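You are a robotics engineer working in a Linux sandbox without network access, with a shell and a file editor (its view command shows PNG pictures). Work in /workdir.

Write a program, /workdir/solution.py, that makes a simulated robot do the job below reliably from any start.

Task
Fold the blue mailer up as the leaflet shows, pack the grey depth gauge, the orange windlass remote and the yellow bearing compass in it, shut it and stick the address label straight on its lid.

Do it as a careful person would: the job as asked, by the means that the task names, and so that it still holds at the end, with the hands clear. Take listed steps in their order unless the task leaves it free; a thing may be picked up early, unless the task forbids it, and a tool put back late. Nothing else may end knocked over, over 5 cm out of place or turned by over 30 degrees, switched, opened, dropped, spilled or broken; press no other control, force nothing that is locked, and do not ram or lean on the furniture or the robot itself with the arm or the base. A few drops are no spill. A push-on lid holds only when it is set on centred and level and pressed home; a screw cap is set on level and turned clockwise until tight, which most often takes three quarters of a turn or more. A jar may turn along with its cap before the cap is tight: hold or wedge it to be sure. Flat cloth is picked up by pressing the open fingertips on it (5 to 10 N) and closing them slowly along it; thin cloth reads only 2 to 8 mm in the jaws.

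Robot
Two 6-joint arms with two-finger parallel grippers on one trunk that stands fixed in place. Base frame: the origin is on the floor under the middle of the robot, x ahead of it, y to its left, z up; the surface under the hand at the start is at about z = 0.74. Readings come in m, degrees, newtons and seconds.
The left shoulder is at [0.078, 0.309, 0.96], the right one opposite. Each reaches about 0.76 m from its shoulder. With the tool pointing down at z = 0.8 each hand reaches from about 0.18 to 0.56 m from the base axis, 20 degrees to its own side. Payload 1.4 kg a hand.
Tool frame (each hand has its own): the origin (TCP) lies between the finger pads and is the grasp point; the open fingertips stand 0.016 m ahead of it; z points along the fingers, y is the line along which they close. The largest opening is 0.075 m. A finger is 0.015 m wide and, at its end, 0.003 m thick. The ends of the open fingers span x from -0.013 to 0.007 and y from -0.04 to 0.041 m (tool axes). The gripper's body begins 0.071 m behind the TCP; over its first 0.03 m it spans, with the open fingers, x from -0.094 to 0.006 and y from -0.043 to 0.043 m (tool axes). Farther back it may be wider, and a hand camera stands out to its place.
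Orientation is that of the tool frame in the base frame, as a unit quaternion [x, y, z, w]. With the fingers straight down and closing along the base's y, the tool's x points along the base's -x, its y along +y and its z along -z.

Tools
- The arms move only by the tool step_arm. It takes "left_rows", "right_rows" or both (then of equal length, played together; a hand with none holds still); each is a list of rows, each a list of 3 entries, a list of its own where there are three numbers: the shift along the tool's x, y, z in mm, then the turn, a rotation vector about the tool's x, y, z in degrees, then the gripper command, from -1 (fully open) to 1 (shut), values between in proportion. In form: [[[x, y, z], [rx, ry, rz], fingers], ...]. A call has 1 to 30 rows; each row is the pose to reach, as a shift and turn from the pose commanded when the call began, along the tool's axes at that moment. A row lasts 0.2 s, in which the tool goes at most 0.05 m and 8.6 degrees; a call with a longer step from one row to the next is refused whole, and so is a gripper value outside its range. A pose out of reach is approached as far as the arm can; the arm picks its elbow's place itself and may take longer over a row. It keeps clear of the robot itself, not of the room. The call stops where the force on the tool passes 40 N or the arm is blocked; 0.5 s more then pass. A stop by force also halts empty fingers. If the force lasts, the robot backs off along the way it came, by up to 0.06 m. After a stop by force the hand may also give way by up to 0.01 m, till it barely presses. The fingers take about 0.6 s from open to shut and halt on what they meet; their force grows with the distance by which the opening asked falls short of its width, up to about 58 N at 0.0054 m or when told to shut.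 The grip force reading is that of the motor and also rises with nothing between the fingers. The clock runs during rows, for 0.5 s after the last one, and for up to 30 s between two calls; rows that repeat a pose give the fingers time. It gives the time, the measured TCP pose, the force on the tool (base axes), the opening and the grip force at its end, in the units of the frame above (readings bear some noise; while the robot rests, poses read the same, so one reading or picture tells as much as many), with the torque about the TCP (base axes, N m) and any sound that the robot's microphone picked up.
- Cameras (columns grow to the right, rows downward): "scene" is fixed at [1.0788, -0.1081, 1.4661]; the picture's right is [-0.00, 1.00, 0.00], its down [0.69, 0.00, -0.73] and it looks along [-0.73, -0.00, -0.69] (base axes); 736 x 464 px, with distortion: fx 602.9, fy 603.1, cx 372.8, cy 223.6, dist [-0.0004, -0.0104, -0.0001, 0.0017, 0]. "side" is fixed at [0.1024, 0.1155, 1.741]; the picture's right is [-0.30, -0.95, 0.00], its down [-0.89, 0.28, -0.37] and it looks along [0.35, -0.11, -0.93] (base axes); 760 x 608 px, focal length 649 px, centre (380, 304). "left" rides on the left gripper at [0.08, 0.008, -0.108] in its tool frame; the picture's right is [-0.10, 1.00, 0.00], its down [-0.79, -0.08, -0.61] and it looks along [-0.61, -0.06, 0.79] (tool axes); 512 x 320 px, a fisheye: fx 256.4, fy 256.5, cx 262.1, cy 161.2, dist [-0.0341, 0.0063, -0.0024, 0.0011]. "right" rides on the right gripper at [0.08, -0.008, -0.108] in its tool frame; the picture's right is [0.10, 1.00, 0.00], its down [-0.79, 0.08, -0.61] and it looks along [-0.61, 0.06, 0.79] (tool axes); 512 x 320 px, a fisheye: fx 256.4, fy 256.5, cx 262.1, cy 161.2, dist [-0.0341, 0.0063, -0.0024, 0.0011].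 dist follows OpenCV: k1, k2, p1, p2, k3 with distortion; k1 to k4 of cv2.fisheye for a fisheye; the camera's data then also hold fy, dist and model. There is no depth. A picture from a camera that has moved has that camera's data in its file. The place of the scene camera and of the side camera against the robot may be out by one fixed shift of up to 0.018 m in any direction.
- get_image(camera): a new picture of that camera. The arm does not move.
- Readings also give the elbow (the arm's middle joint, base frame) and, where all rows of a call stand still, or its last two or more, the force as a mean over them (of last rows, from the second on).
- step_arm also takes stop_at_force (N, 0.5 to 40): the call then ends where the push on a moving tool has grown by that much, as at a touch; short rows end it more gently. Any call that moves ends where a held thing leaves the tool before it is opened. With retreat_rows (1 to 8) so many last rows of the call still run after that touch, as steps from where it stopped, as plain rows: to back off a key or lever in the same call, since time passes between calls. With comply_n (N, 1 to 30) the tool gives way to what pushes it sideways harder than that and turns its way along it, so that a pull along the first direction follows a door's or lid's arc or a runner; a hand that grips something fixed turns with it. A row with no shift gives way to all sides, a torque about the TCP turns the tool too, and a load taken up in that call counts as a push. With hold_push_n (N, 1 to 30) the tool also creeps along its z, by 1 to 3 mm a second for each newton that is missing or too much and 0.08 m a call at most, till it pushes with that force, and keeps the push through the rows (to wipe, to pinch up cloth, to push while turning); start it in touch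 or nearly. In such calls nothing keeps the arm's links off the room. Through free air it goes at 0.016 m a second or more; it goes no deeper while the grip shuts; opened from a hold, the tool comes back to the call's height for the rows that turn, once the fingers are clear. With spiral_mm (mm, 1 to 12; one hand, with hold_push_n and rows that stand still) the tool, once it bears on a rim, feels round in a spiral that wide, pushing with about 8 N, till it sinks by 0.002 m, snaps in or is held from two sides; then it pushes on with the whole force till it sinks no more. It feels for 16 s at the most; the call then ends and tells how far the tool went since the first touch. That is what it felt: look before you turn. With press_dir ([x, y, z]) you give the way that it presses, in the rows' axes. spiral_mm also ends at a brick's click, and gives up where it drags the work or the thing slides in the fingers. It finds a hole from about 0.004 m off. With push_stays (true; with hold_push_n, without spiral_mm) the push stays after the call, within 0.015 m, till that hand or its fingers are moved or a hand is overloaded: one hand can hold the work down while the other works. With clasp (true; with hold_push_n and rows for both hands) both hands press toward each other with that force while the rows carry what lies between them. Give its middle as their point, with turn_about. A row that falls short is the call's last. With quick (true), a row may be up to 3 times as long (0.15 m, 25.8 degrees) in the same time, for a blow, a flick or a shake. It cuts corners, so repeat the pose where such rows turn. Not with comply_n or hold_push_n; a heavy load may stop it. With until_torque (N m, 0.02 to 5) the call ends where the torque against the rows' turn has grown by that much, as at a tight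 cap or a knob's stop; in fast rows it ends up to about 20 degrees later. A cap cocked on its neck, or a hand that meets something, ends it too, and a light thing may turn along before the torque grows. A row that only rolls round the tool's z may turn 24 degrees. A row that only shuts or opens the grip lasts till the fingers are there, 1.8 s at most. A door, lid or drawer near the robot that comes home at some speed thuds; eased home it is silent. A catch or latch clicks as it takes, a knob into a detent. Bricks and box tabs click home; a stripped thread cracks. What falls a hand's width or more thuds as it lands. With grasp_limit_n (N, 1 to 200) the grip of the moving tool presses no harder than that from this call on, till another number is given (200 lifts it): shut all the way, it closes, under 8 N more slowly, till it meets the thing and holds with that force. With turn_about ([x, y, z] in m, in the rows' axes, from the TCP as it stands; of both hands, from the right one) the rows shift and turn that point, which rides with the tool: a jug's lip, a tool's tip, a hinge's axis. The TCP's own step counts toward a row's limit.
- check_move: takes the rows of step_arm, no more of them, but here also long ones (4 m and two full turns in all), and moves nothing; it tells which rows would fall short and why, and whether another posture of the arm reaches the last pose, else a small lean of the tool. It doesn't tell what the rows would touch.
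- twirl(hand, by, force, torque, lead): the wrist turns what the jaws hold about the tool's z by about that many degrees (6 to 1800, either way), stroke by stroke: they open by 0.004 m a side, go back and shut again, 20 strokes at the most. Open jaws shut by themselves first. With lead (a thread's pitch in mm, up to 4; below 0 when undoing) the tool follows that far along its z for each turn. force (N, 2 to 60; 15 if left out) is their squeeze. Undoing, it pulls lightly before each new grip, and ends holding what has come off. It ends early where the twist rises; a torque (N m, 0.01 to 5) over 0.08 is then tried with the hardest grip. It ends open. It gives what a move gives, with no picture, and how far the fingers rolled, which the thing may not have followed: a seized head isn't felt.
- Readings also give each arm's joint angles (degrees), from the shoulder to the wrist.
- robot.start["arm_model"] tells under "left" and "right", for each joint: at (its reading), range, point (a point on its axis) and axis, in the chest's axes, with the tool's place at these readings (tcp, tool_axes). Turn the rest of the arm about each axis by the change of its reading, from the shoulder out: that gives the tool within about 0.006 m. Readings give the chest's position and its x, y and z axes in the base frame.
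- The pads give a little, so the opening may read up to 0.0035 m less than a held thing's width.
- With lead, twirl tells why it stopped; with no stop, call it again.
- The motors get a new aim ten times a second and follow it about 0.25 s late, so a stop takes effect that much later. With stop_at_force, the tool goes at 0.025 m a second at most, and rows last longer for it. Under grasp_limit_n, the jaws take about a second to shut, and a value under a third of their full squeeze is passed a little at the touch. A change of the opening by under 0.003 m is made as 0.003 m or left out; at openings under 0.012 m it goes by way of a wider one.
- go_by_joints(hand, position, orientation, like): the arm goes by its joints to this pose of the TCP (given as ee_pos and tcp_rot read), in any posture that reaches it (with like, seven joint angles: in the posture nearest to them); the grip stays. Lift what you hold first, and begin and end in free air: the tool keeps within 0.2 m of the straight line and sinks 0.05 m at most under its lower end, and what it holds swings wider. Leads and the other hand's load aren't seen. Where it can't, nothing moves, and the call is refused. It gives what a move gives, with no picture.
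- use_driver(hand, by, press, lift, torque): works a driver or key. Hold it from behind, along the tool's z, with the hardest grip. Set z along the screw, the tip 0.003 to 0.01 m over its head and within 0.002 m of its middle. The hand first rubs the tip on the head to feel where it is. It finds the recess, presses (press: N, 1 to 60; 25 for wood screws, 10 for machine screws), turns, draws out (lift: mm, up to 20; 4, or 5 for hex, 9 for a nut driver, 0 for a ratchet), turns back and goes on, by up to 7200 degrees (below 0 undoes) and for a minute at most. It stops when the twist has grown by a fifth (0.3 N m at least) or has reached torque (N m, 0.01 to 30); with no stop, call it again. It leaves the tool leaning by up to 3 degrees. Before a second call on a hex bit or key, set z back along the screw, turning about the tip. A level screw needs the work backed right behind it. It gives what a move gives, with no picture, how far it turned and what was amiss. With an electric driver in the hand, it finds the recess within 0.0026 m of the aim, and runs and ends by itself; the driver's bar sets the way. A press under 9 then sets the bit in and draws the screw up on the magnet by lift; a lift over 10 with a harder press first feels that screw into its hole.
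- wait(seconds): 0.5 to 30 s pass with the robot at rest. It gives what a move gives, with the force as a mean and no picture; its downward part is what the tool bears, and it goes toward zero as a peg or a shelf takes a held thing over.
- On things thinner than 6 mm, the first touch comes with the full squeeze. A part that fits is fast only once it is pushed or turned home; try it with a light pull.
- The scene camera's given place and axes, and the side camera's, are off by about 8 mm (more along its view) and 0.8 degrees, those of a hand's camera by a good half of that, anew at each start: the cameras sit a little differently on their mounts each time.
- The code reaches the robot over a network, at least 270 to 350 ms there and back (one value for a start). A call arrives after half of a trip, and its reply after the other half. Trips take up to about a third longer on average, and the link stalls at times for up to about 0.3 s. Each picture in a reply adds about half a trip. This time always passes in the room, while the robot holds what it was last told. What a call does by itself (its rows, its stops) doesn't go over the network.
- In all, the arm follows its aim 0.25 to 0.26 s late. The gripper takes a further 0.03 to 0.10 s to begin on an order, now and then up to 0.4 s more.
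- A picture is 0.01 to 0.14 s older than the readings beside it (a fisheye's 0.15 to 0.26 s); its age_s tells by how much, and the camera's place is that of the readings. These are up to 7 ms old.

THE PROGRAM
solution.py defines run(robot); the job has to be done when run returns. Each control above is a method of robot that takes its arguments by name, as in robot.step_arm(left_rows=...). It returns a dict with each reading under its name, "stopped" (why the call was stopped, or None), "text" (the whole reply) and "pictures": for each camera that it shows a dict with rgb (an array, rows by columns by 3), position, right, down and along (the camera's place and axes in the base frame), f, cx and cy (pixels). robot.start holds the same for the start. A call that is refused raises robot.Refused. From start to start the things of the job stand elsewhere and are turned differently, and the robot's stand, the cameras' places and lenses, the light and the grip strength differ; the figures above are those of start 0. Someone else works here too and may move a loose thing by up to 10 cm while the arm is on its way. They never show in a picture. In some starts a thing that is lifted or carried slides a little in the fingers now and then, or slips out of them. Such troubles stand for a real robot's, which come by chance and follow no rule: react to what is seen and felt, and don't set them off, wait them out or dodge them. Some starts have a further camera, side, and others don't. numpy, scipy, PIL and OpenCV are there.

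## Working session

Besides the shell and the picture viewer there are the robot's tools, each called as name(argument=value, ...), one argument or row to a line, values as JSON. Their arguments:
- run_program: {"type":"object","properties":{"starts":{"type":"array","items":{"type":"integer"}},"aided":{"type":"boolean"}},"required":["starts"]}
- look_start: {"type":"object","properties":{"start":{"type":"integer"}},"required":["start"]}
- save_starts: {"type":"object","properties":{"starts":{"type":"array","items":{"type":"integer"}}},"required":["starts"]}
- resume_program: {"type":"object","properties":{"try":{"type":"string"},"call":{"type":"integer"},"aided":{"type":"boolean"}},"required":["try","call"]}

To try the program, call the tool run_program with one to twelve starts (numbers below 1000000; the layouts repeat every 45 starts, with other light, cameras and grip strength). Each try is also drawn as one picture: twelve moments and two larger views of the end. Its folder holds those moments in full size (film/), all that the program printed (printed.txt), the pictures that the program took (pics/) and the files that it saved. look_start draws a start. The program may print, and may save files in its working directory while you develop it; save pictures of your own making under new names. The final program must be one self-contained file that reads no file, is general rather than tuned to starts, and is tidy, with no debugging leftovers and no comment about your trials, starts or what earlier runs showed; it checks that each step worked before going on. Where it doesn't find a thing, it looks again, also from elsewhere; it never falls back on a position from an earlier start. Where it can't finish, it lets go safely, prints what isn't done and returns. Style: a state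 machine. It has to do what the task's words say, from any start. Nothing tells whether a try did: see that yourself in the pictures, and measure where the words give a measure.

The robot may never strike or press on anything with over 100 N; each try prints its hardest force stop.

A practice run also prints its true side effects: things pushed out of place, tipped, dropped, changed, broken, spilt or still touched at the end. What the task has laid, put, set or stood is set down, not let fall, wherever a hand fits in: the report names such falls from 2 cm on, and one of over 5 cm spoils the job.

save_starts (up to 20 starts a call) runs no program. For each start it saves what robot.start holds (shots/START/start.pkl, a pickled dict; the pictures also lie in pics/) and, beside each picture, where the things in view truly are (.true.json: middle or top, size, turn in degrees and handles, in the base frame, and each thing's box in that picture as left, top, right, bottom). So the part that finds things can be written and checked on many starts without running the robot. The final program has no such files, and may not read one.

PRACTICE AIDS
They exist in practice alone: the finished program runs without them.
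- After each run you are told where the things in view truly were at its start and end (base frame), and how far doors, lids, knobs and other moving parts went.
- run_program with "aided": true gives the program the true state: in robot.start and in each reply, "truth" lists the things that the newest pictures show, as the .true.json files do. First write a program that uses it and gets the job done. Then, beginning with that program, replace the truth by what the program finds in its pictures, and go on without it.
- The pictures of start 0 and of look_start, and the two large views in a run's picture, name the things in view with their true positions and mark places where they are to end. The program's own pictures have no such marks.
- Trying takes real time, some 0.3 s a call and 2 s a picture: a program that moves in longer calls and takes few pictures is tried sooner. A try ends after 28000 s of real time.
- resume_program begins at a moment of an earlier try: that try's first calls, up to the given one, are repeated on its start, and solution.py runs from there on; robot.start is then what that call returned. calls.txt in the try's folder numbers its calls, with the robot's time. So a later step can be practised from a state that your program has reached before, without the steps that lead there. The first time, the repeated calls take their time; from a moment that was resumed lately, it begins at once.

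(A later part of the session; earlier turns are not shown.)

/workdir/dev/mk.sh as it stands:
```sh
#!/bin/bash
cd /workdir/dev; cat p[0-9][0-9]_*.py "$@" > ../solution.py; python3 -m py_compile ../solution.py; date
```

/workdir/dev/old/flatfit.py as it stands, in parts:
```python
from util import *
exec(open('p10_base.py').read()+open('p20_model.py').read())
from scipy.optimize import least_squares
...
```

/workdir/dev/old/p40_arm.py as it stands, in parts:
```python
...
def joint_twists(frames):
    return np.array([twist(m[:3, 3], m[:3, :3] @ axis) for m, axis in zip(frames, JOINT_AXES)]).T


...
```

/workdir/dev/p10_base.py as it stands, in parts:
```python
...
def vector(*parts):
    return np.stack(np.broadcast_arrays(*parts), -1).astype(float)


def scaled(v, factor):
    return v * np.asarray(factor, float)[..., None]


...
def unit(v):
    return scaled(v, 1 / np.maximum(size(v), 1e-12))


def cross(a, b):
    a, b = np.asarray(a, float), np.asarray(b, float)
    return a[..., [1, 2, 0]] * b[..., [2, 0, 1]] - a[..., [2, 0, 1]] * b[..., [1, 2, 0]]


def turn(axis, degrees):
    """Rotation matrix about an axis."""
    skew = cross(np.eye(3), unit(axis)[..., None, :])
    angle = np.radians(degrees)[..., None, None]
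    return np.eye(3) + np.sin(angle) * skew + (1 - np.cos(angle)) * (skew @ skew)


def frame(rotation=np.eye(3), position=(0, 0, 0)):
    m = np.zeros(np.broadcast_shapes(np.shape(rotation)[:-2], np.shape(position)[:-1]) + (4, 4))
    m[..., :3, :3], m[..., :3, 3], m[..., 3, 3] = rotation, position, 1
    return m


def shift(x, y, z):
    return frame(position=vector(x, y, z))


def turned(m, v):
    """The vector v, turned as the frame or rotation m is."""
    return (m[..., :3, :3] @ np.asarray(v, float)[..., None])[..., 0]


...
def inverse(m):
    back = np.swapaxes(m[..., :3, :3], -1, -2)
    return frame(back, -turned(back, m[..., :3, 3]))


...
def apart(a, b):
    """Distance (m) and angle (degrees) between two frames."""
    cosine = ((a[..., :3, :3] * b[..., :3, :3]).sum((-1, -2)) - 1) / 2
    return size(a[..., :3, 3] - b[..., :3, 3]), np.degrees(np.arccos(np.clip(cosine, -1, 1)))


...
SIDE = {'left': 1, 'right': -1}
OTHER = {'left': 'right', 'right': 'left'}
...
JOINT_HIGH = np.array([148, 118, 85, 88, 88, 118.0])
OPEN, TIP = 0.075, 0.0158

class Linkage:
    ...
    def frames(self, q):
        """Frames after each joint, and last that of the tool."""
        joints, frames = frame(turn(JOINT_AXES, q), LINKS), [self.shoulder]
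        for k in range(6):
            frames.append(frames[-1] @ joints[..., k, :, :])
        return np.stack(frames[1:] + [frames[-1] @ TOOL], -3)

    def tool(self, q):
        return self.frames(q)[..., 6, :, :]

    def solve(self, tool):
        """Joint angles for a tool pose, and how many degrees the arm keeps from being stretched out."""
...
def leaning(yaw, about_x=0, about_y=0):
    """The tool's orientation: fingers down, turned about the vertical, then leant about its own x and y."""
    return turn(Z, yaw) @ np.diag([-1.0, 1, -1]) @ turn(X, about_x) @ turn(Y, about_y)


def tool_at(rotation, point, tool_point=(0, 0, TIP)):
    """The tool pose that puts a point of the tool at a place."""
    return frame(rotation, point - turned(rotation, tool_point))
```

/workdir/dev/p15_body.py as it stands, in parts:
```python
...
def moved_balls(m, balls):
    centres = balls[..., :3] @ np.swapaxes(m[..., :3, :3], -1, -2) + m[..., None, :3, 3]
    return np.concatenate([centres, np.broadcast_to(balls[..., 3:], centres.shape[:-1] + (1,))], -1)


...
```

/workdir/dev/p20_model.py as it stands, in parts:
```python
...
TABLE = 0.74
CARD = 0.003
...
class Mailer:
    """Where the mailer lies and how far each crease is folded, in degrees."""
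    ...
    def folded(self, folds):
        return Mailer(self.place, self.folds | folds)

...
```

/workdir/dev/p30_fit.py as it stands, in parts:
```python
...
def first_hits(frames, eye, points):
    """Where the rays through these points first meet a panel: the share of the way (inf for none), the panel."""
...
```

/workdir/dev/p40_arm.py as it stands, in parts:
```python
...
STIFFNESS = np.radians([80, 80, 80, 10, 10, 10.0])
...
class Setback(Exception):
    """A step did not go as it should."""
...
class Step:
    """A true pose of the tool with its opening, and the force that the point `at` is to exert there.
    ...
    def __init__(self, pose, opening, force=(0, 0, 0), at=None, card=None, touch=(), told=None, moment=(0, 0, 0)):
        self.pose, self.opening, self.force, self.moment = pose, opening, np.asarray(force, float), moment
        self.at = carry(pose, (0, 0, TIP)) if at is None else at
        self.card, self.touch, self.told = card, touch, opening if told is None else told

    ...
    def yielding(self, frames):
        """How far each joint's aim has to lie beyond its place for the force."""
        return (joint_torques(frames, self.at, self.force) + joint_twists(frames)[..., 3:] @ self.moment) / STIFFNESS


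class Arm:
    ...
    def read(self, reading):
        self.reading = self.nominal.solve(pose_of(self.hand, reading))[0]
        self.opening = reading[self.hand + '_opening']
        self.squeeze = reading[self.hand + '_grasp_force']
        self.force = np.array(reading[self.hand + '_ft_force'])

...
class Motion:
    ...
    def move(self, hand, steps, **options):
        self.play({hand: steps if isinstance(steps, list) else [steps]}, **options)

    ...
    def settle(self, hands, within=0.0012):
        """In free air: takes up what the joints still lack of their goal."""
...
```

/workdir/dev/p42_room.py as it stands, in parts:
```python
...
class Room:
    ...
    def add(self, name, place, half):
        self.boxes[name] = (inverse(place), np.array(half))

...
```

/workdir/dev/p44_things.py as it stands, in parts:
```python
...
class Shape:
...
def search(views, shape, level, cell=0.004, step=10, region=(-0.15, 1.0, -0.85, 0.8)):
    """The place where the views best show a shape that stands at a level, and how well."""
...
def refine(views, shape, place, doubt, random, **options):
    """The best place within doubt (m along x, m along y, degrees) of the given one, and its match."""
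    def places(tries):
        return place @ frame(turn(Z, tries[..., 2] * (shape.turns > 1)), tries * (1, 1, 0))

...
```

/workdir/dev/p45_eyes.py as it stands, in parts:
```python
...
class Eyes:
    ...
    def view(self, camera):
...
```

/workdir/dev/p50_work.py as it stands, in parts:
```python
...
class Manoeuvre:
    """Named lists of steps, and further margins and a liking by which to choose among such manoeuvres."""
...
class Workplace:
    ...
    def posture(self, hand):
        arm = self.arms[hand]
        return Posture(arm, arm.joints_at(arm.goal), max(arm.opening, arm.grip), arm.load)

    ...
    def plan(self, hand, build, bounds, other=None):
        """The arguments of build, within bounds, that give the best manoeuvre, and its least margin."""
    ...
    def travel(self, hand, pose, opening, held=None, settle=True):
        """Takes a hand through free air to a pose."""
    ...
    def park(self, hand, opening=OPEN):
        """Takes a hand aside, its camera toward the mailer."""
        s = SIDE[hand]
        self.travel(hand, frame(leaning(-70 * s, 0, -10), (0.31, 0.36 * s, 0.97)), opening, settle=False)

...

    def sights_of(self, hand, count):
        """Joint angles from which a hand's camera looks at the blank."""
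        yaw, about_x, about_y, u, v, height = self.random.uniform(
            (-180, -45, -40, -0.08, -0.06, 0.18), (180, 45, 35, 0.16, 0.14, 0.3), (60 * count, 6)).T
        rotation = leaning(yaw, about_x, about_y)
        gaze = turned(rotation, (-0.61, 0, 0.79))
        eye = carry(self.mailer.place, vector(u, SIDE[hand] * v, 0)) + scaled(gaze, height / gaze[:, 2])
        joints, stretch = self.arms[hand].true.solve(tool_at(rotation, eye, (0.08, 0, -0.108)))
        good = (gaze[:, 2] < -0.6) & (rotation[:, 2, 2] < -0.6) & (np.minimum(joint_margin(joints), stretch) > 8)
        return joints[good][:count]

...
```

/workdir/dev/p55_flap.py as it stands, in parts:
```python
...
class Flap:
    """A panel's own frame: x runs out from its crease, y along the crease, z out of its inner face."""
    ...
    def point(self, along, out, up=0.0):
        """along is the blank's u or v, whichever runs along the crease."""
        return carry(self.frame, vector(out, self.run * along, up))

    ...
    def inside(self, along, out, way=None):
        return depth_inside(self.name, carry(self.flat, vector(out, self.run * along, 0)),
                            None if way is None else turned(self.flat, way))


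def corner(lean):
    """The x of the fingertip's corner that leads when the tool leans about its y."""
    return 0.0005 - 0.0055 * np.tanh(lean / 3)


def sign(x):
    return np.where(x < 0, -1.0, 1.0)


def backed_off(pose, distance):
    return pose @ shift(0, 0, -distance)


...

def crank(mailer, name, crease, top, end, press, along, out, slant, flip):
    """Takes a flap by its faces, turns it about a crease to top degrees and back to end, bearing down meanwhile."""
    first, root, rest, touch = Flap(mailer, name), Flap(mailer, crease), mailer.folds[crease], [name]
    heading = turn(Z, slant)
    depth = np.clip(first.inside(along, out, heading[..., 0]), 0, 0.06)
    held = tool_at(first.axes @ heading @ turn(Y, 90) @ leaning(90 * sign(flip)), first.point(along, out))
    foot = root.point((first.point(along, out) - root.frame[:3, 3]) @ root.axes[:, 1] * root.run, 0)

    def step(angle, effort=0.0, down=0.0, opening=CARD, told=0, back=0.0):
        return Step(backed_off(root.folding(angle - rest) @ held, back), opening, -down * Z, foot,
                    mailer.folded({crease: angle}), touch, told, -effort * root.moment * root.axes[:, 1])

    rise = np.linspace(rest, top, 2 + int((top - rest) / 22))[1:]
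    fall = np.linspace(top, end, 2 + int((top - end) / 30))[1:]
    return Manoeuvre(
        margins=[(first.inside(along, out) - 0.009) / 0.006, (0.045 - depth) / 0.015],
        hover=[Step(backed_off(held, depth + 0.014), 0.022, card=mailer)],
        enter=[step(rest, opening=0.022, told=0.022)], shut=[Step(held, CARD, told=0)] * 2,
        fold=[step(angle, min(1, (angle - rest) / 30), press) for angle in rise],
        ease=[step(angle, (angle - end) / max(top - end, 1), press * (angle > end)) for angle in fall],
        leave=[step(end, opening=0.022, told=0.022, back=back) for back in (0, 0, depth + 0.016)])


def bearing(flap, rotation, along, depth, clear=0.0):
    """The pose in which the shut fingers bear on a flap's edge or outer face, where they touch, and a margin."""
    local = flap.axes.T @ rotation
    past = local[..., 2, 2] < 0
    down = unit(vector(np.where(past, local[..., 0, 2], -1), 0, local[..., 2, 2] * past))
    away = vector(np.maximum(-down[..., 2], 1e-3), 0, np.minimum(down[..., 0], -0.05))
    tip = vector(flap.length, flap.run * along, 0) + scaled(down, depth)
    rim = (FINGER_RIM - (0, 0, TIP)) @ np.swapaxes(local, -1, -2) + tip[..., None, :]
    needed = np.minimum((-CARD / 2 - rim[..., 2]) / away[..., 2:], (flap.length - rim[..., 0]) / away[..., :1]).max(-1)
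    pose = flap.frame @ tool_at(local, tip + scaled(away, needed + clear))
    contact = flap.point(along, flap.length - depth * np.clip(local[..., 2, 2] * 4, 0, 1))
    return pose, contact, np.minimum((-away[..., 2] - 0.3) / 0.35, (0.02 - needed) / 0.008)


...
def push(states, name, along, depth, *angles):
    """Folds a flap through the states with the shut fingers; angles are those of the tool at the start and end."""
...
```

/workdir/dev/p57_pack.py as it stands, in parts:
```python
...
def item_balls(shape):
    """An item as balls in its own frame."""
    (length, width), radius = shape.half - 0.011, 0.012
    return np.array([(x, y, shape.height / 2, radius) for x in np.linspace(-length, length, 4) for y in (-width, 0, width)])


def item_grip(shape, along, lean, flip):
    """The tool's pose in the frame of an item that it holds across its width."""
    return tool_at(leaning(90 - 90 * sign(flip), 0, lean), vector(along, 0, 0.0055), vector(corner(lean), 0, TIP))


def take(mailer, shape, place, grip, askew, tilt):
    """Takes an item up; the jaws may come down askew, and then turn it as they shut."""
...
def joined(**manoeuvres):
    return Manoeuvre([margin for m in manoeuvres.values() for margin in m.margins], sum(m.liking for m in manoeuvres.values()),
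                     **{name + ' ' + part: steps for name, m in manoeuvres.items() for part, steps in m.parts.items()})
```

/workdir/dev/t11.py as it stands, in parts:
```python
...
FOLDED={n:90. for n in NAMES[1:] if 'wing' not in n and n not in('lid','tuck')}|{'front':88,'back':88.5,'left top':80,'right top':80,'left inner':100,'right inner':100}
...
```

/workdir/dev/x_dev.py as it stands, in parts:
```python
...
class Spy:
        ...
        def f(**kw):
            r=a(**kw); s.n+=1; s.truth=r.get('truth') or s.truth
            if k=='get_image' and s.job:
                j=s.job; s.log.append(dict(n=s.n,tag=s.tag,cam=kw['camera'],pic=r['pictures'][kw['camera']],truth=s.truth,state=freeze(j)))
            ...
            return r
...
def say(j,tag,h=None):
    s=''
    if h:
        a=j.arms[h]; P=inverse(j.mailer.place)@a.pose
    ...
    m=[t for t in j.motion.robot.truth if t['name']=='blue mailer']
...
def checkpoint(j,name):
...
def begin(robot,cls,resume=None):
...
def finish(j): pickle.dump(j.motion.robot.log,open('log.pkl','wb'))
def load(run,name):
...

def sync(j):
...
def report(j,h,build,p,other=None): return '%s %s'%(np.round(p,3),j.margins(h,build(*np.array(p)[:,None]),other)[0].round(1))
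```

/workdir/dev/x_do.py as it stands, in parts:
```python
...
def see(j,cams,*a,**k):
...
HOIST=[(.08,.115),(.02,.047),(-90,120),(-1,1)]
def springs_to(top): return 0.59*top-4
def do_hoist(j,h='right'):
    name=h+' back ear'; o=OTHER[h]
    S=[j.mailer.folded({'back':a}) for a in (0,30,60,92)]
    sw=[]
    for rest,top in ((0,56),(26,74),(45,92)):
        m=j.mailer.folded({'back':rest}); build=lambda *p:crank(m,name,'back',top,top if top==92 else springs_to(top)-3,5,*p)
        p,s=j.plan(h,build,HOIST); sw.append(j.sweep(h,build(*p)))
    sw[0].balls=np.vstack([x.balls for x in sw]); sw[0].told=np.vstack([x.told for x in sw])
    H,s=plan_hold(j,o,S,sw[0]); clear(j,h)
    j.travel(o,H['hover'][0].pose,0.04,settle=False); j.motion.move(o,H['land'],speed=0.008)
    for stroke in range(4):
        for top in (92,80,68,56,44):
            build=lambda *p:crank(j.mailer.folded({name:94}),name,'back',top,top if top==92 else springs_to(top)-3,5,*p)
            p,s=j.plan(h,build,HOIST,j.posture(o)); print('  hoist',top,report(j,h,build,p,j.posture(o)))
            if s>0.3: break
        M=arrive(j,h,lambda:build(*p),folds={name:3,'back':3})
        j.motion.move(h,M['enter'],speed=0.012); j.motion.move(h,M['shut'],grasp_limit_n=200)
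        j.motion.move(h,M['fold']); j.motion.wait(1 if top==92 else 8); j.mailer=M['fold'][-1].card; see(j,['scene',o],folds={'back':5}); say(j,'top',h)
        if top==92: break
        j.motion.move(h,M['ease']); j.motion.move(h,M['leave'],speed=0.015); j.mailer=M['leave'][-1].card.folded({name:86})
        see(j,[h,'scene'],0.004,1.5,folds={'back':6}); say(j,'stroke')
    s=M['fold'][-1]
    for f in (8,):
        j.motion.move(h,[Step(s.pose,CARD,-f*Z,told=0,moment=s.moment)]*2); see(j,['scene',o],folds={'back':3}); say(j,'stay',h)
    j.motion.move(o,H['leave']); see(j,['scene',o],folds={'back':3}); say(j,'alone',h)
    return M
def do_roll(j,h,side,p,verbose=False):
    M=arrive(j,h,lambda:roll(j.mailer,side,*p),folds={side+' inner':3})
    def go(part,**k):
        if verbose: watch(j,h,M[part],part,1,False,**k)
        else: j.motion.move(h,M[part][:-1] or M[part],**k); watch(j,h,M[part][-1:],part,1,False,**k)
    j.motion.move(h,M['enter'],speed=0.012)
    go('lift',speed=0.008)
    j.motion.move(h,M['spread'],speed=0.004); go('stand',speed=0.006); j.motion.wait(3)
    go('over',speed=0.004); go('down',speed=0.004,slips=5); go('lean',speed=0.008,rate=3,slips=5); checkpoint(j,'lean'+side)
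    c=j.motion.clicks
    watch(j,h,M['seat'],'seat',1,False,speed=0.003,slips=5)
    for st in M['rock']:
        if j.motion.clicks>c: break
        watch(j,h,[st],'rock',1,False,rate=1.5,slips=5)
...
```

```bash
cd /workdir/dev; python3 - <<'E'
s=open('p50_work.py').read()
s=s.replace('''    def sights_of(self''','''    def gaze(self, hand, point, opening=OPEN, bearing=None):
        """Takes a hand to where its camera has a clear view of a point, if it can from the given bearing."""
        arm, card = self.arms[hand], self.mailer.frames()

        def build(yaw, about_x, about_y, distance, up):
            rotation = leaning(yaw, about_x, about_y)
            way = turned(rotation, turned(turn(Y, -up), Z))
            eye = point - scaled(way, distance)
            pose = tool_at(rotation, eye, CAMERA)
            joints = arm.true.solve(pose)[0]
            hidden = first_hits(card, point + 0.005 * Z, np.atleast_2d(eye))[0] < 1
            wish = 0 if bearing is None else 0.5 * way @ bearing
            return Manoeuvre([(-way[..., 2] - 0.5) / 0.2, 2 - 3 * hidden],
                             wish - abs(joints - arm.joints).sum(-1) / 900, hover=[Step(pose, opening, card=self.mailer)])

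        best, margin = self.plan(hand, build, [(-180, 180), (-45, 45), (-45, 35), (0.2, 0.32), (42, 58)], self.posture(OTHER[hand]))
        if margin < 0.3:
            raise Setback(f'no place for the {hand} hand to look from')
        self.travel(hand, build(*best)['hover'][0].pose, opening, settle=False)

    def sights_of(self''')
s=s.replace("tool_at(rotation, eye, (0.08, 0, -0.108))","tool_at(rotation, eye, CAMERA)")
open('p50_work.py','w').write(s)
s=open('p10_base.py').read()
s=s.replace("OPEN, TIP = 0.075, 0.0158","OPEN, TIP, CAMERA = 0.075, 0.0158, (0.08, 0, -0.108)")
open('p10_base.py','w').write(s)
E
cat >> x_do.py <<'E'
def tr(j,n):
    t=[t for t in j.motion.robot.truth if t['name']==n]
    return '%s %s yaw %.0f tilt %.0f'%(n.split()[-1],t[0]['centre'],t[0]['yaw'],t[0]['tilt']) if t else '-'
def yaw_of(P): return math.degrees(math.atan2(P[1,0],P[0,0]))
def find_things(j,V):
    P,q=search(V,BOARD,BOARD_TOP); B,m=refine(V,BOARD,P,(.01,.01,8),j.random); print('board',q,m)
    if B[0,0]<0: B=B@frame(turn(Z,180))
    j.board=B=B@shift(0,0,-.009); j.places={}
    j.room.add('board',B,(.14,.08,.009)); j.room.add('basket',B@shift(.1,.25,0),(.2,.15,.1)); j.room.add('leaflet',B@shift(.35,-.36,0),(.17,.28,.3))
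    for n,sh in ITEMS.items():
        P,q=search(V,sh,BOARD_TOP); P,m=refine(V,sh,P,(.008,.008,12),j.random,other=['green']); j.places[n]=P
        j.room.add(n,P,(*sh.half,sh.height)); print(n,'%.2f %.2f'%(q,m),P[:2,3],round(yaw_of(P)),tr(j,n))
    P,q=search(V,LABEL,FEEDER_TOP); j.label,m=refine(V,LABEL,P,(.008,.008,10),j.random,other=('dark','wood')); print('label',q,m,j.label[:2,3],yaw_of(j.label))
    j.room.add('feeder',j.label@shift(.039,0,-.075),(.06,.06,.075)); j.room.add('label',j.label,(.045,.035,.001))
def see_item(j,n,cams,doubt=(.008,.008,8),other=('green',)):
    V=[j.eyes.view(c) for c in cams]; P,m=refine(V,ITEMS[n],j.places[n],doubt,j.random,other=other,card=j.mailer.frames()); j.places[n]=P
    print('  item %.2f'%m,P[:2,3],round(yaw_of(P)),tr(j,n)); return m
def do_pack(j,n,h='left'):
    sh=ITEMS[n]; j.room.boxes.pop(n,0); rnd=sh.turns==1
    def parts(along,lean,flip,askew,tilt,cant,spin):
        g=item_grip(sh,along,lean,flip); slot=j.mailer.place@shift(*SLOTS[n],CARD)@frame(turn(Z,spin if rnd else 90+90*sign(spin)))
        return g,slot,take(j.mailer,sh,j.places[n],g,askew,tilt),lay(j.mailer,sh,slot,g,cant)
    def build(*p): _,_,a,b=parts(*p); return joined(take=a,lay=b)
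    a=sh.half[0]*0.4*(not rnd)
    p,s=j.plan(h,build,[(-a,a),(-45,45),(-1,1),(-180,180) if rnd else(-32,32),(-8,8),(-12,12),(-180,180)],j.posture(OTHER[h])); print(report(j,h,build,p))
    st=parts(*p)[2]['hover'][0]; j.travel(h,st.pose,st.opening); see_item(j,n,[h])
    g,slot,M,_=parts(*p); j.motion.move(h,M['hover']); j.motion.settle([h])
    j.motion.move(h,M['enter'],speed=0.012); j.motion.move(h,M['shut'],grasp_limit_n=25); say(j,'shut',h)
    j.motion.move(h,M['lift'],speed=0.015); j.eyes.view(h); say(j,'lift',h); print(tr(j,n))
    st=parts(*p)[3]['hover'][0]; end=j.arms[h].true.solve(st.pose)[0]
    route=j.room.route(j.arms[h],end,st.opening,j.mailer.frames(),j.posture(OTHER[h]),moved_balls(inverse(g),item_balls(sh)))
    j.motion.move(h,[Step(j.arms[h].true.tool(q),0) for q in route]); j.motion.settle([h])
    see(j,[h,'scene'],0.004,2); say(j,'over',h); print(tr(j,n),(j.arms[h].pose@inverse(g))[:3,3])
    _,slot,_,M=parts(*p); j.motion.move(h,M['hover']); j.motion.settle([h])
    j.motion.move(h,M['lower'],speed=0.012); j.eyes.view(h); say(j,'down',h); print(tr(j,n))
    j.motion.move(h,M['leave'],speed=0.012); j.places[n]=slot; see_item(j,n,[h],other=['blue']); print('   wanted',slot[:2,3]); say(j,'left',h)
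    j.room.add(n,j.places[n],(*sh.half,sh.height))
E
cat > e30.py <<'E'
def run(robot):
    j=begin(robot,Workplace,('050','walls'))
    try:
        sync(j); j.park('right')
        j.gaze('left',np.array([0.5,0.25,0.75]))
        find_things(j,[j.eyes.view(c) for c in('left','right','scene')]); checkpoint(j,'found')
        n='grey depth gauge'; sh=ITEMS[n]; del j.room.boxes[n]; h='left'
        def press(P,yaw,lean,x,op,f,up=0,card=None):
            return Step(P@tool_at(leaning(yaw,0,lean),vector(x,0,sh.height+up),vector(corner(lean),0,TIP)),op,-f*Z,card=card)
        for x,op,moves in((0,0.05,[shift(-.02,0,0),None]),(0.026,0,[shift(-0.03,0,0)])):
            P=j.places[n]
            if P[1,0]<0: P=j.places[n]=P@frame(turn(Z,180))
            build=lambda yaw,lean:Manoeuvre(a=[press(P,yaw,lean,x,op,0,0.02,j.mailer),press(P,yaw,lean,x,op,6,0,j.mailer)])
            p,s=j.plan(h,build,[(-95,-85),(-40,40)]); print(report(j,h,build,p))
            j.travel(h,press(P,*p,x,op,0,0.02).pose,op); j.motion.move(h,[press(P,*p,x,op,0),press(P,*p,x,op,6)],speed=0.008)
            j.eyes.view('scene'); print('pressed',tr(j,n)); say(j,'',h)
            for m in moves:
                path=[(shift(*(m[:3,3]*t))@P if m is not None else P@frame(turn(Z,30*t))) for t in np.linspace(0,1,5)[1:]]
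                for Q in path:
                    st=press(Q,*p,x,op,6)
                    if m is not None: st.force=st.force+unit(m[:3,3])*3.5
                    else: st.moment=Z*0.12
                    j.motion.move(h,st,speed=0.005,rate=3); j.eyes.view('scene'); print('  drag',tr(j,n),'lag',((st.pose-j.arms[h].pose)[:3,3]*1000).round(),apart(st.pose,j.arms[h].pose)[1].round(),j.arms[h].force)
                P=path[-1]
            j.motion.move(h,[press(P,*p,x,op,6),press(P,*p,x,op,0),press(P,*p,x,op,0,0.04)],speed=0.012)
            see_item(j,n,[h,'scene'],(.03,.03,45))
        for n in ITEMS: do_pack(j,n)
        checkpoint(j,'packed')
    finally: finish(j)
E
./mk.sh x_dev.py x_do.py e30.py
```

```text
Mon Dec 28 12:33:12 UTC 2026
```

resume_program(
  try="050_start14",
  call=405,
  aided=true,
)

```text
start 14: the program ran to its end; ended at 1081 s after 116 calls; force stops 0; side effects: none; picture: runs/051_start14/film.png
truly, at the start (base frame, m): blue mailer middle [0.394, -0.033, 0.741], turned -76.0 degrees; grey depth gauge middle [0.628, 0.269, 0.758], turned -97.0 degrees; blue mailer inside top [0.397, -0.032, 0.743], turned -76.0 degrees; orange windlass remote middle [0.538, 0.275, 0.758], turned -90.0 degrees; yellow bearing compass middle [0.454, 0.281, 0.758], turned -94.0 degrees; address label middle [0.533, -0.335, 0.815], turned -53.0 degrees; blue mailer front wall middle [0.302, -0.057, 0.741], turned to 0.0 degrees (shut 90.0, open 0.0); blue mailer right front ear middle [0.334, -0.18, 0.741], turned to -0.0 degrees (shut 90.0, open 0.0); blue mailer right outer wall middle [0.427, -0.166, 0.741], turned to 0.0 degrees (shut 90.0, open 0.0); blue mailer right wall top middle [0.436, -0.202, 0.741], turned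 to 0.0 degrees (shut 90.0, open 0.0); blue mailer right inner wall middle [0.445, -0.237, 0.741], turned to 0.0 degrees (shut 90.0, open 0.0); blue mailer left front ear middle [0.271, 0.067, 0.741], turned to -0.0 degrees (shut 90.0, open 0.0); blue mailer right back ear middle [0.516, -0.134, 0.741], turned to 0.0 degrees (shut 90.0, open 0.0); blue mailer back wall middle [0.486, -0.01, 0.741], turned to -0.0 degrees (shut 90.0, open 0.0); blue mailer left outer wall middle [0.36, 0.099, 0.741], turned to 0.0 degrees (shut 90.0, open 0.0); blue mailer left wall top middle [0.351, 0.135, 0.741], turned to 0.0 degrees (shut 90.0, open 0.0)
truly, at the end (base frame, m): blue mailer middle [0.41, 0.032, 0.741], turned -89.0 degrees; grey depth gauge middle [0.42, 0.082, 0.752], turned -174.0 degrees; blue mailer inside top [0.414, 0.032, 0.743], turned -89.0 degrees; orange windlass remote middle [0.416, 0.029, 0.752], turned -179.0 degrees; yellow bearing compass middle [0.417, -0.028, 0.752], turned -175.0 degrees; address label middle [0.533, -0.335, 0.815], turned -53.0 degrees; blue mailer right wall top middle [0.412, -0.068, 0.809], turned to 83.8 degrees (shut 90.0, open 0.0); blue mailer lid middle [0.474, 0.033, 0.868], turned to -0.3 degrees (shut 90.0, open 0.0); blue mailer right lid wing middle [0.476, -0.084, 0.869], turned to 0.2 degrees (shut 90.0, open 0.0); blue mailer right inner wall middle [0.412, -0.064, 0.776], turned to 95.5 degrees (shut 90.0, open 0.0); blue mailer right outer wall middle [0.412, -0.072, 0.775], turned to 89.6 degrees (shut 90.0, open 0.0); blue mailer right back ear middle [0.446, -0.068, 0.774], turned to 89.5 degrees (shut 90.0, open 0.0); blue mailer right front ear middle [0.377, -0.069, 0.774], turned to 89.5 degrees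 (shut 90.0, open 0.0); blue mailer back wall middle [0.472, 0.033, 0.775], turned to 89.1 degrees (shut 90.0, open 0.0); blue mailer front wall middle [0.348, 0.031, 0.775], turned to 89.1 degrees (shut 90.0, open 0.0); blue mailer tuck flap middle [0.476, 0.033, 0.958], turned to 0.0 degrees (shut 90.0, open 0.0)
truly, parts that move: blue mailer front wall turns from 90 (shut) to 0 (open) degrees: 0 at the start, 0 to 89.1 on the way, 89.1 at the end; blue mailer right front ear turns from 90 (shut) to 0 (open) degrees: -0 at the start, -0 to 90.1 on the way, 89.5 at the end; blue mailer right outer wall turns from 90 (shut) to 0 (open) degrees: 0 at the start, 0 to 90.4 on the way, 89.6 at the end; blue mailer right wall top turns from 90 (shut) to 0 (open) degrees: 0 at the start, -1.1 to 83.8 on the way, 83.8 at the end; blue mailer right inner wall turns from 90 (shut) to 0 (open) degrees: 0 at the start, 0 to 136.3 on the way, 95.5 at the end; blue mailer left front ear turns from 90 (shut) to 0 (open) degrees: -0 at the start, -0 to 90 on the way, 89.6 at the end; blue mailer right back ear turns from 90 (shut) to 0 (open) degrees: 0 at the start, 0 to 90.1 on the way, 89.5 at the end; blue mailer back wall turns from 90 (shut) to 0 (open) degrees: -0 at the start, -0 to 89.1 on the way, 89.1 at the end
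5 0.274] 90 remote [0.538, 0.275, 0.758] yaw -90 tilt 0
485 shut l tip [134.2 265.8  20.2] op 41.0 sq 23 F [ 0.  0. -1.] | LbackE=90 Louter=90 Linner=103 Ltop=77 LfrontE=90 back=89 | [0.41, 0.032, 0.741] 1.0 0
487 lift l tip [131.1 244.7  53.3] op 41.0 sq 23 F [-0.  0. -1.] | LbackE=90 Ltop=77 Louter=90 Linner=103 LfrontE=90 back=89 | [0.41, 0.032, 0.741] 1.0 0
remote [0.535, 0.257, 0.791] yaw -92 tilt 1
  look ['left', 'scene'] q 0.69 [0.397 0.032] tuck 2/0
492 over l tip [ 25.2  -7.1 106.7] op 41.0 sq 22 F [-0.  0. -1.] | back=89 Rtop=84 front=89 Rinner=96 Ltop=77 RbackE=90 Router=90 | [0.41, 0.032, 0.741] 1.0 0
remote [0.413, 0.026, 0.843] yaw -180 tilt 12 [0.398 0.027 0.838]
495 down l tip [28.3 -6.  20. ] op 41.0 sq 22 F [-1.  0.  5.] | back=89 front=89 Rinner=96 RbackE=90 Router=90 Rtop=84 Linner=103 LbackE=90 Louter=90 | [0.41, 0.032, 0.741] 1.0 0
remote [0.417, 0.028, 0.759] yaw -179 tilt 13
  item 0.55 [0.399 0.027] -1 remote [0.416, 0.029, 0.752] yaw -179 tilt 0
   wanted [0.403 0.03 ]
497 left l tip [27.6 -3.2 99.9] op 47.1 sq 0 F [-0. -0.  1.] | back=89 Rtop=84 front=89 Ltop=77 Rinner=96 RbackE=90 Router=90 | [0.41, 0.032, 0.741] 1.0 0
[  0.    -24.098   0.723 -11.923  -0.208   8.96  -93.614] [5.  2.  2.  0.9 1.9 0.6 2.4]
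  item 0.61 [0.437 0.28 ] 0 compass [0.453, 0.281, 0.758] yaw -94 tilt 0
505 shut l tip [ 50.8 246.1  18. ] op 54.3 sq 23 F [ 0. -1.  0.] | LbackE=90 Louter=90 Linner=103 Ltop=77 LfrontE=90 back=89 front=89 | [0.41, 0.032, 0.741] 1.0 0
507 lift l tip [ 34.9 248.8  57.6] op 54.3 sq 23 F [ 1. -1. -1.] | Ltop=77 Louter=90 LbackE=90 Linner=103 LfrontE=90 back=89 front=89 | [0.41, 0.032, 0.741] 1.0 0
compass [0.437, 0.281, 0.797] yaw -94 tilt 1
  look ['left', 'scene'] q 0.56 [0.399 0.031] tuck 2/0
513 over l tip [ -1.6 -61.7 105.9] op 54.3 sq 23 F [-1.  1. -1.] | Rtop=84 Rinner=96 Router=90 RfrontE=90 RbackE=90 front=89 back=89 | [0.41, 0.032, 0.741] 1.0 0
compass [0.41, -0.028, 0.844] yaw -175 tilt 9 [ 0.4   -0.026  0.838]
519 down l tip [  4.4 -61.   16.3] op 54.3 sq 22 F [ 1. -0.  5.] | Rinner=96 Router=90 RbackE=90 Rtop=84 back=89 front=89 Linner=103 LbackE=90 | [0.41, 0.032, 0.741] 1.0 0
compass [0.416, -0.028, 0.756] yaw -175 tilt 8
  item 0.71 [ 0.405 -0.031] -93 compass [0.417, -0.028, 0.752] yaw -175 tilt 0
   wanted [ 0.408 -0.025]
521 left l tip [  3.5 -63.4 100. ] op 60.4 sq 0 F [-1. -0.  0.] | Rtop=84 Rinner=96 Router=90 RbackE=90 RfrontE=90 back=89 front=89 | [0.41, 0.032, 0.741] 1.0 0
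CHECKPOINT packed 521 t 1080.6
```

```bash
cd /workdir/runs; cat 051*/printed.txt | cut -d'|' -f1 | cut -c1-170 | head -70
```

```text
board 0.6854262286584997 0.7523490287162162
grey depth gauge 0.83 0.87 [0.616 0.269] 83 gauge [0.628, 0.269, 0.758] yaw -97 tilt 0
orange windlass remote 0.75 0.50 [0.525 0.274] 91 remote [0.538, 0.275, 0.758] yaw -90 tilt 0
yellow bearing compass 0.51 0.65 [0.44 0.28] 0 compass [0.454, 0.281, 0.758] yaw -94 tilt 0
label 0.8848507737034719 0.8027886284722222 [ 0.521 -0.337] 36.77958257996548
CHECKPOINT found 411 t 905.4
[-94.441 -39.718] [5.9 2.  2.  2.  2.  2. ]
pressed gauge [0.628, 0.269, 0.758] yaw -97 tilt 0
417  l tip [222.7 232.7  25.1] op 49.8 sq 0 F [1. 0. 6.] 
  drag gauge [0.625, 0.27, 0.758] yaw -96 tilt 0 lag [7. 1. 5.] 2.0 [ 3.3 -0.6  4.7]
  drag gauge [0.625, 0.27, 0.758] yaw -96 tilt 0 lag [6. 1. 5.] 2.0 [ 3.6 -0.1  6.4]
  drag gauge [0.624, 0.27, 0.758] yaw -96 tilt 0 lag [6. 1. 6.] 2.0 [3.8 0.2 4.5]
  drag gauge [0.623, 0.27, 0.758] yaw -96 tilt 0 lag [7. 1. 5.] 2.0 [ 3.5 -0.5  5.2]
  drag gauge [0.623, 0.27, 0.758] yaw -96 tilt 0 lag [5. 1. 4.] 1.0 [ 0.2 -0.3  5.1]
  drag gauge [0.622, 0.27, 0.758] yaw -95 tilt 0 lag [ 4. -1.  5.] 1.0 [-2.4 -0.2  4.8]
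  drag gauge [0.622, 0.27, 0.758] yaw -95 tilt 0 lag [4. 1. 5.] 1.0 [ 1.1 -0.2  3.7]
  drag gauge [0.622, 0.27, 0.758] yaw -95 tilt 0 lag [5. 1. 5.] 1.0 [-2.4  0.9  4.6]
  item 0.70 [0.609 0.269] 86 gauge [0.622, 0.27, 0.758] yaw -95 tilt 0
[-85.27  -33.229] [4.6 2.  2.  2.  2.  2. ]
pressed gauge [0.622, 0.27, 0.758] yaw -95 tilt 0
442  l tip [217.4 261.5  24.3] op 0.0 sq 46 F [-0. -0.  9.] 
  drag gauge [0.617, 0.271, 0.758] yaw -92 tilt 0 lag [ 9. -1.  5.] 2.0 [ 4.6 -0.1  4.8]
  drag gauge [0.616, 0.271, 0.758] yaw -92 tilt 0 lag [ 7. -0.  6.] 1.0 [ 2.9 -0.5  4.1]
  drag gauge [0.612, 0.272, 0.765] yaw -91 tilt 17 lag [ 9. -1.  5.] 2.0 [ 2.5 -0.2  5.9]
  drag gauge [0.616, 0.271, 0.758] yaw -91 tilt 0 lag [25. -1. 17.] 6.0 [2.7 0.3 3.6]
  item 0.64 [0.603 0.272] 88 gauge [0.617, 0.271, 0.758] yaw -92 tilt 0
[ -0.006 -34.003   0.245 -20.22   -0.654  10.988 -64.661] [0.8 2.  2.  0.8 1.9 0.8 1.8]
  item 0.66 [0.604 0.268] 88 gauge [0.617, 0.271, 0.758] yaw -92 tilt 0
464 shut l tip [211.  231.8  13.2] op 54.3 sq 21 F [ 2. -1.  1.] 
466 lift l tip [201.8 215.8  50.4] op 54.3 sq 22 F [ 1. -0. -1.] 
gauge [0.606, 0.259, 0.793] yaw -105 tilt 1
  look ['left', 'scene'] q 0.62 [0.398 0.03 ] tuck 2/0
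473 over l tip [  4.7  48.  107.6] op 54.3 sq 21 F [ 1. -1. -1.] 
gauge [0.421, 0.081, 0.849] yaw -172 tilt 12 [0.403 0.08  0.839]
476 down l tip [ 4.4 49.3 13.3] op 53.6 sq 22 F [-1. -0.  3.] 
gauge [0.42, 0.081, 0.757] yaw -173 tilt 12
  item 0.43 [0.401 0.081] 8 gauge [0.42, 0.081, 0.752] yaw -174 tilt 0
   wanted [0.409 0.081]
478 left l tip [ 7.1 47.9 99.9] op 56.6 sq 0 F [-0.  0. -0.] 
[  0.02  -41.688   0.391  -1.903   0.216  12.    -60.948] [1.2 2.  2.  0.6 1.9 1.1 4.1]
  item 0.39 [0.525 0.274] 90 remote [0.538, 0.275, 0.758] yaw -90 tilt 0
485 shut l tip [134.2 265.8  20.2] op 41.0 sq 23 F [ 0.  0. -1.] 
487 lift l tip [131.1 244.7  53.3] op 41.0 sq 23 F [-0.  0. -1.] 
remote [0.535, 0.257, 0.791] yaw -92 tilt 1
  look ['left', 'scene'] q 0.69 [0.397 0.032] tuck 2/0
492 over l tip [ 25.2  -7.1 106.7] op 41.0 sq 22 F [-0.  0. -1.] 
remote [0.413, 0.026, 0.843] yaw -180 tilt 12 [0.398 0.027 0.838]
495 down l tip [28.3 -6.  20. ] op 41.0 sq 22 F [-1.  0.  5.] 
remote [0.417, 0.028, 0.759] yaw -179 tilt 13
  item 0.55 [0.399 0.027] -1 remote [0.416, 0.029, 0.752] yaw -179 tilt 0
   wanted [0.403 0.03 ]
497 left l tip [27.6 -3.2 99.9] op 47.1 sq 0 F [-0. -0.  1.] 
[  0.    -24.098   0.723 -11.923  -0.208   8.96  -93.614] [5.  2.  2.  0.9 1.9 0.6 2.4]
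  item 0.61 [0.437 0.28 ] 0 compass [0.453, 0.281, 0.758] yaw -94 tilt 0
505 shut l tip [ 50.8 246.1  18. ] op 54.3 sq 23 F [ 0. -1.  0.] 
507 lift l tip [ 34.9 248.8  57.6] op 54.3 sq 23 F [ 1. -1. -1.] 
compass [0.437, 0.281, 0.797] yaw -94 tilt 1
  look ['left', 'scene'] q 0.56 [0.399 0.031] tuck 2/0
513 over l tip [ -1.6 -61.7 105.9] op 54.3 sq 23 F [-1.  1. -1.] 
compass [0.41, -0.028, 0.844] yaw -175 tilt 9 [ 0.4   -0.026  0.838]
519 down l tip [  4.4 -61.   16.3] op 54.3 sq 22 F [ 1. -0.  5.] 
compass [0.416, -0.028, 0.756] yaw -175 tilt 8
  item 0.71 [ 0.405 -0.031] -93 compass [0.417, -0.028, 0.752] yaw -175 tilt 0
   wanted [ 0.408 -0.025]
521 left l tip [  3.5 -63.4 100. ] op 60.4 sq 0 F [-1. -0.  0.] 
CHECKPOINT packed 521 t 1080.6
```

```bash
cd /workdir/dev
cat > t12.py <<'E'
from t11 import *
j=load('051','packed')
for x,y in((0.39,0.03),(0.36,-0.08)):
  j.mailer=Mailer(frame(np.eye(3),(x,y,TABLE)),FOLDED)
  for name,B in(('left wing',[(.15,.235),(.015,.048),(-100,100),(-1,1)]),('tuck',[(-.08,.08),(.015,.05),(-100,100),(-1,1)])):
    for h in SIDE:
      for rest,top in((0,110),(0,150),(60,150),(60,160)):
        m=j.mailer.folded({name:rest}); build=lambda *p:crank(m,name,name,top,springs_to(top),0,*p)
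        p,s=j.plan(h,build,B); print(x,name,h,rest,top,report(j,h,build,p))
E
python3 t12.py
```

```text
0.39 left wing left 0 110 [  0.208   0.038 -43.432  -0.706] [2.5 2.  2.  2.  2.  1.6 1.6 1.6]
0.39 left wing left 0 150 [  0.212   0.048 -45.197  -0.622] [0.1 2.  2.  2.  2.  0.1 0.3 2.1]
0.39 left wing left 60 150 [  0.211   0.047 -44.852  -0.62 ] [0.1 2.  2.  2.  2.  0.1 0.4 2. ]
0.39 left wing left 60 160 [  0.212   0.02  -83.162  -0.358] [ 1.3  2.   2.   2.   2.  -1.   1.9  1.6]
0.39 left wing right 0 110 [  0.15    0.036 -88.251  -0.406] [-4.3 -3.  -3.  -3.  -3.  -3.  -1.7  3. ]
0.39 left wing right 0 150 [  0.15    0.036 -88.159  -0.973] [-4.3 -3.  -3.  -3.  -3.  -3.  -1.7  3. ]
0.39 left wing right 60 150 [  0.15    0.035 -46.417  -0.372] [-3.1 -3.  -3.  -3.  -3.  -3.  -1.5  3. ]
0.39 left wing right 60 160 [  0.15    0.034 -47.086  -0.752] [-3.1 -3.  -3.  -3.  -3.  -3.  -1.5  3. ]
0.39 tuck left 0 110 [ 0.078  0.036 86.984  0.716] [-0.2 -3.  -3.  -3.  -3.  -3.   0.   2.4]
0.39 tuck left 0 150 [ 0.054  0.023 85.455  0.396] [-1.9 -3.  -3.  -3.  -3.  -3.   2.3  0.7]
0.39 tuck left 60 150 [ 0.08   0.028 89.146  0.66 ] [-0.3  2.   2.   2.   2.  -0.7 -0.3  2.5]
0.39 tuck left 60 160 [ 0.061  0.028 88.829  0.371] [-0.3  2.   2.   2.   2.  -0.8  2.9  1.2]
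0.39 tuck right 0 110 [ -0.045   0.021 -91.078   0.938] [-0.5  2.   2.   2.   2.  -0.2  2.   0.2]
0.39 tuck right 0 150 [  0.07    0.017 -77.975   0.992] [-1.3 -3.  -3.  -3.  -3.  -3.   1.3 -1. ]
0.39 tuck right 60 150 [ -0.08    0.027 -87.961  -0.974] [-0.4  2.   2.   2.   2.  -0.7 -0.3  2.5]
0.39 tuck right 60 160 [ -0.08    0.022 -88.511  -0.114] [-0.5  2.   2.   2.   2.  -0.6 -0.3  2.5]
0.36 left wing left 0 110 [  0.199   0.04  -22.761  -0.105] [2.  2.  2.  2.  2.  2.  1.6 1.6]
0.36 left wing left 0 150 [  0.222   0.031 -75.837  -0.411] [-0.3 -3.  -3.  -3.  -3.  -3.  -0.2  2.5]
0.36 left wing left 60 150 [  0.209   0.034 -84.872  -0.239] [ 0.6  2.   2.   2.   2.  -1.   1.7  1.7]
0.36 left wing left 60 160 [  0.212   0.021 -83.542  -0.2  ] [ 0.3  2.   2.   2.   2.  -1.   1.9  1.6]
0.36 left wing right 0 110 [  0.214   0.019 -87.079  -0.288] [-1.  -3.  -3.  -3.  -3.  -3.   1.7  1.6]
0.36 left wing right 0 150 [  0.214   0.019 -88.364  -0.963] [-1.2 -3.  -3.  -3.  -3.  -3.   1.7  1.6]
0.36 left wing right 60 150 [  0.205   0.044 -28.85   -0.885] [0.8 2.  2.  1.5 2.  0.8 0.8 1.9]
0.36 left wing right 60 160 [  0.207   0.048 -18.243  -0.02 ] [-0.2  0.7  2.   0.7  2.  -0.2  0.2  2.3]
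0.36 tuck left 0 110 [ 0.063  0.015 92.602 -0.521] [-0.3  2.   2.   2.   2.  -0.1  1.1  1.4]
0.36 tuck left 0 150 [-0.046  0.017 73.864 -1.   ] [-1.4 -3.  -3.  -3.  -3.  -3.   1.3 -1. ]
0.36 tuck left 60 150 [ 0.08   0.015 89.805  0.034] [-0.1  2.   2.   2.   2.  -0.6 -0.3  2.5]
0.36 tuck left 60 160 [ 0.08   0.022 88.712  0.672] [ 0.   2.   2.   2.   2.  -0.6 -0.3  2.5]
0.36 tuck right 0 110 [ -0.      0.023 -81.952  -0.967] [-0.6 -3.  -3.  -3.  -3.  -3.   2.3 -1. ]
0.36 tuck right 0 150 [  0.062   0.021 -87.216   1.   ] [-1.8 -3.  -3.  -3.  -3.  -3.   2.  -1. ]
0.36 tuck right 60 150 [  0.052   0.019 -88.985  -0.009] [-0.  -3.  -3.  -3.  -3.  -3.   1.6 -1. ]
0.36 tuck right 60 160 [  0.056   0.019 -89.102  -0.071] [-0.  -3.  -3.  -3.  -3.  -3.   1.6 -1. ]
```

```bash
cd /workdir/dev; python3 - <<'E'
s=open('p55_flap.py').read()
old=s[s.index('def crank('):s.index('def bearing(')]
new='''def springs_to(top):
    """Where a crease comes to rest after it was held at top degrees for a while."""
    return 0.59 * top - 4


def bending(mailer, *legs):
    """The mailer's states on the way through these folds, each with the share of its full moment that each crease has."""
    rest, most, now, states = dict(mailer.folds), dict(mailer.folds), mailer.folds, []
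    for leg in legs:
        count = 1 + int(max(abs(angle - now[name]) for name, angle in leg.items()) / 24)
        for share in np.arange(1, count + 1) / count:
            state = mailer.folded(now | {name: now[name] + share * (angle - now[name]) for name, angle in leg.items()})
            state.efforts = {}
            for name, angle in state.folds.items():
                most[name] = max(most[name], angle)
                rest[name] = min(max(rest[name], springs_to(most[name])), angle)
                state.efforts[name] = (angle - rest[name]) / max(most[name] - rest[name], 30)
            states.append(state)
        now = states[-1].folds
    return states


def crank(mailer, name, creases, fold, ease, press, along, out, slant, flip, gap=0.022):
    """Takes a flap by its faces and leads it through the states of fold and of ease, bearing down meanwhile.

    creases are those that bend, from the flap inward; the last one takes the downward push.
    """
    first, touch, heading = Flap(mailer, name), [name], turn(Z, slant)
    depth = np.clip(first.inside(along, out, heading[..., 0]), 0, 0.06)
    held = tool_at(heading @ turn(Y, 90) @ leaning(90 * sign(flip)), vector(out, first.run * along, 0))

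    def step(state, loaded=True, opening=CARD, told=0, back=0.0):
        pose = Flap(state, name).frame @ backed_off(held, back)
        if not loaded:
            return Step(pose, opening, card=state, touch=touch, told=told)
        outer, root = Flap(state, creases[0]), Flap(state, creases[-1])
        at, foot = (f.point((pose[..., :3, 3] - f.frame[:3, 3]) @ f.axes[:, 1] * f.run, 0) for f in (outer, root))
        own, inner = (state.efforts[f.name] * f.moment for f in (outer, root))
        down = -press * max(state.efforts.values()) * Z
        return Step(pose, opening, (inner - own) / root.length * root.axes[:, 2] + down, at, state, touch, told,
                    cross(foot - at, down) - own * outer.axes[:, 1])

    last = (fold + ease)[-1]
    return Manoeuvre(
        margins=[(first.inside(along, out) - 0.008) / 0.005, (0.045 - depth) / 0.015],
        hover=[Step(first.frame @ backed_off(held, depth + 0.014), gap, card=mailer)],
        enter=[step(mailer, False, gap, gap)], shut=[Step(first.frame @ held, CARD, told=0)] * 2,
        fold=[step(state) for state in fold], ease=[step(state) for state in ease],
        leave=[step(last, False, gap, gap, back) for back in (0, 0, depth + 0.016)])


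'''
s=s.replace(old,new); open('p55_flap.py','w').write(s)
s=open('p40_arm.py').read()
s=s.replace("joint_twists(frames)[..., 3:] @ self.moment) / STIFFNESS","(joint_twists(frames)[..., 3:] * self.moment[..., None, :]).sum(-1)) / STIFFNESS")
s=s.replace("np.asarray(force, float), moment\n","np.asarray(force, float), np.asarray(moment, float)\n")
open('p40_arm.py','w').write(s)
s=open('x_do.py').read()
s=s.replace("def springs_to(top): return 0.59*top-4\n",'''def stroke(m,name,crease,top,end,press,*p,**k):
    S=bending(m,{crease:top},{crease:end}); n=1+int(np.argmax([s.folds[crease] for s in S]))
    return crank(m,name,[crease],S[:n],S[n:],press,*p,**k)
''').replace("crank(m,name,'back'","stroke(m,name,'back'").replace("crank(j.mailer.folded({name:94}),name,'back'","stroke(j.mailer.folded({name:94}),name,'back'")
open('x_do.py','w').write(s)
E
cat > t12.py <<'E'
from t11 import *
j=load('051','packed'); j.room.boxes={}
WING=[(.15,.235),(.015,.048),(-100,100),(-1,1)]; TUCK=[(-.08,.08),(.012,.05),(-110,110),(-1,1)]
k=int(sys.argv[1])
for x,y in((0.39,0.0),(0.33,0.0),(0.36,-0.1),(0.36,0.08))[k::2]:
 for yaw in(-45,-20,0,20,45):
  j.mailer=Mailer(frame(turn(Z,yaw),(x,y,TABLE)),FOLDED); s=''
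  for h in SIDE:
    for top in(140,150):
      build=lambda *p:stroke(j.mailer,h+' wing',h+' wing',top,springs_to(top),0,*p)
      s+=' %s%d %4.1f'%(h[0],top,j.plan(h,build,WING)[1])
  m=j.mailer.folded({'left wing':88,'right wing':88})
  for h in SIDE:
      S=bending(m,{'tuck':107},{'lid':66}); build=lambda *p:crank(m,'tuck',['tuck','lid'],S,[],3,*p,gap=0.008)
      p,q=j.plan(h,build,TUCK); s+=' | C%s %s'%(h[0],report(j,h,build,p) if q>-1 else '')
  print(x,y,yaw,s)
E
(python3 t12.py 0 > /tmp/a0 & python3 t12.py 1 > /tmp/a1; wait); cat /tmp/a0 /tmp/a1
```

```text
0.39 0.0 -45  l140 -3.0 l150 -3.0 r140 -1.0 r150 -3.0 | Cl  | Cr 
0.39 0.0 -20  l140 -3.0 l150 -3.0 r140 -0.3 r150 -0.8 | Cl  | Cr 
0.39 0.0 0  l140  0.9 l150 -3.0 r140  0.9 r150 -0.2 | Cl  | Cr 
0.39 0.0 20  l140 -0.2 l150 -0.8 r140 -3.0 r150 -3.0 | Cl  | Cr 
0.39 0.0 45  l140 -3.0 l150 -3.0 r140 -3.0 r150 -3.0 | Cl  | Cr 
0.36 -0.1 -45  l140 -3.4 l150 -3.4 r140 -0.8 r150 -1.0 | Cl  | Cr 
0.36 -0.1 -20  l140  1.1 l150 -3.0 r140  0.4 r150 -0.3 | Cl  | Cr 
0.36 -0.1 0  l140 -3.0 l150 -3.0 r140  0.9 r150  0.6 | Cl  | Cr 
0.36 -0.1 20  l140 -0.8 l150 -3.0 r140 -0.2 r150 -0.6 | Cl  | Cr 
0.36 -0.1 45  l140 -3.0 l150 -3.0 r140 -1.0 r150 -1.0 | Cl  | Cr 
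0.33 0.0 -45  l140 -3.0 l150 -3.0 r140 -3.0 r150 -3.0 | Cl  | Cr 
0.33 0.0 -20  l140  0.8 l150  0.5 r140 -0.5 r150 -0.8 | Cl  | Cr 
0.33 0.0 0  l140  0.8 l150 -0.0 r140  0.7 r150 -0.1 | Cl  | Cr 
0.33 0.0 20  l140 -0.2 l150 -3.0 r140  0.7 r150  0.4 | Cl  | Cr 
0.33 0.0 45  l140 -3.0 l150 -3.0 r140 -3.0 r150 -3.0 | Cl  | Cr 
0.36 0.08 -45  l140 -3.0 l150 -3.0 r140 -3.0 r150 -3.0 | Cl  | Cr 
0.36 0.08 -20  l140 -0.0 l150 -0.6 r140 -0.8 r150 -3.0 | Cl  | Cr 
0.36 0.08 0  l140  1.0 l150  0.6 r140 -0.3 r150 -0.8 | Cl  | Cr 
0.36 0.08 20  l140  0.3 l150 -0.4 r140  0.9 r150 -0.2 | Cl  | Cr 
0.36 0.08 45  l140 -1.0 l150 -1.0 r140 -3.0 r150 -3.0 | Cl  | Cr 
```

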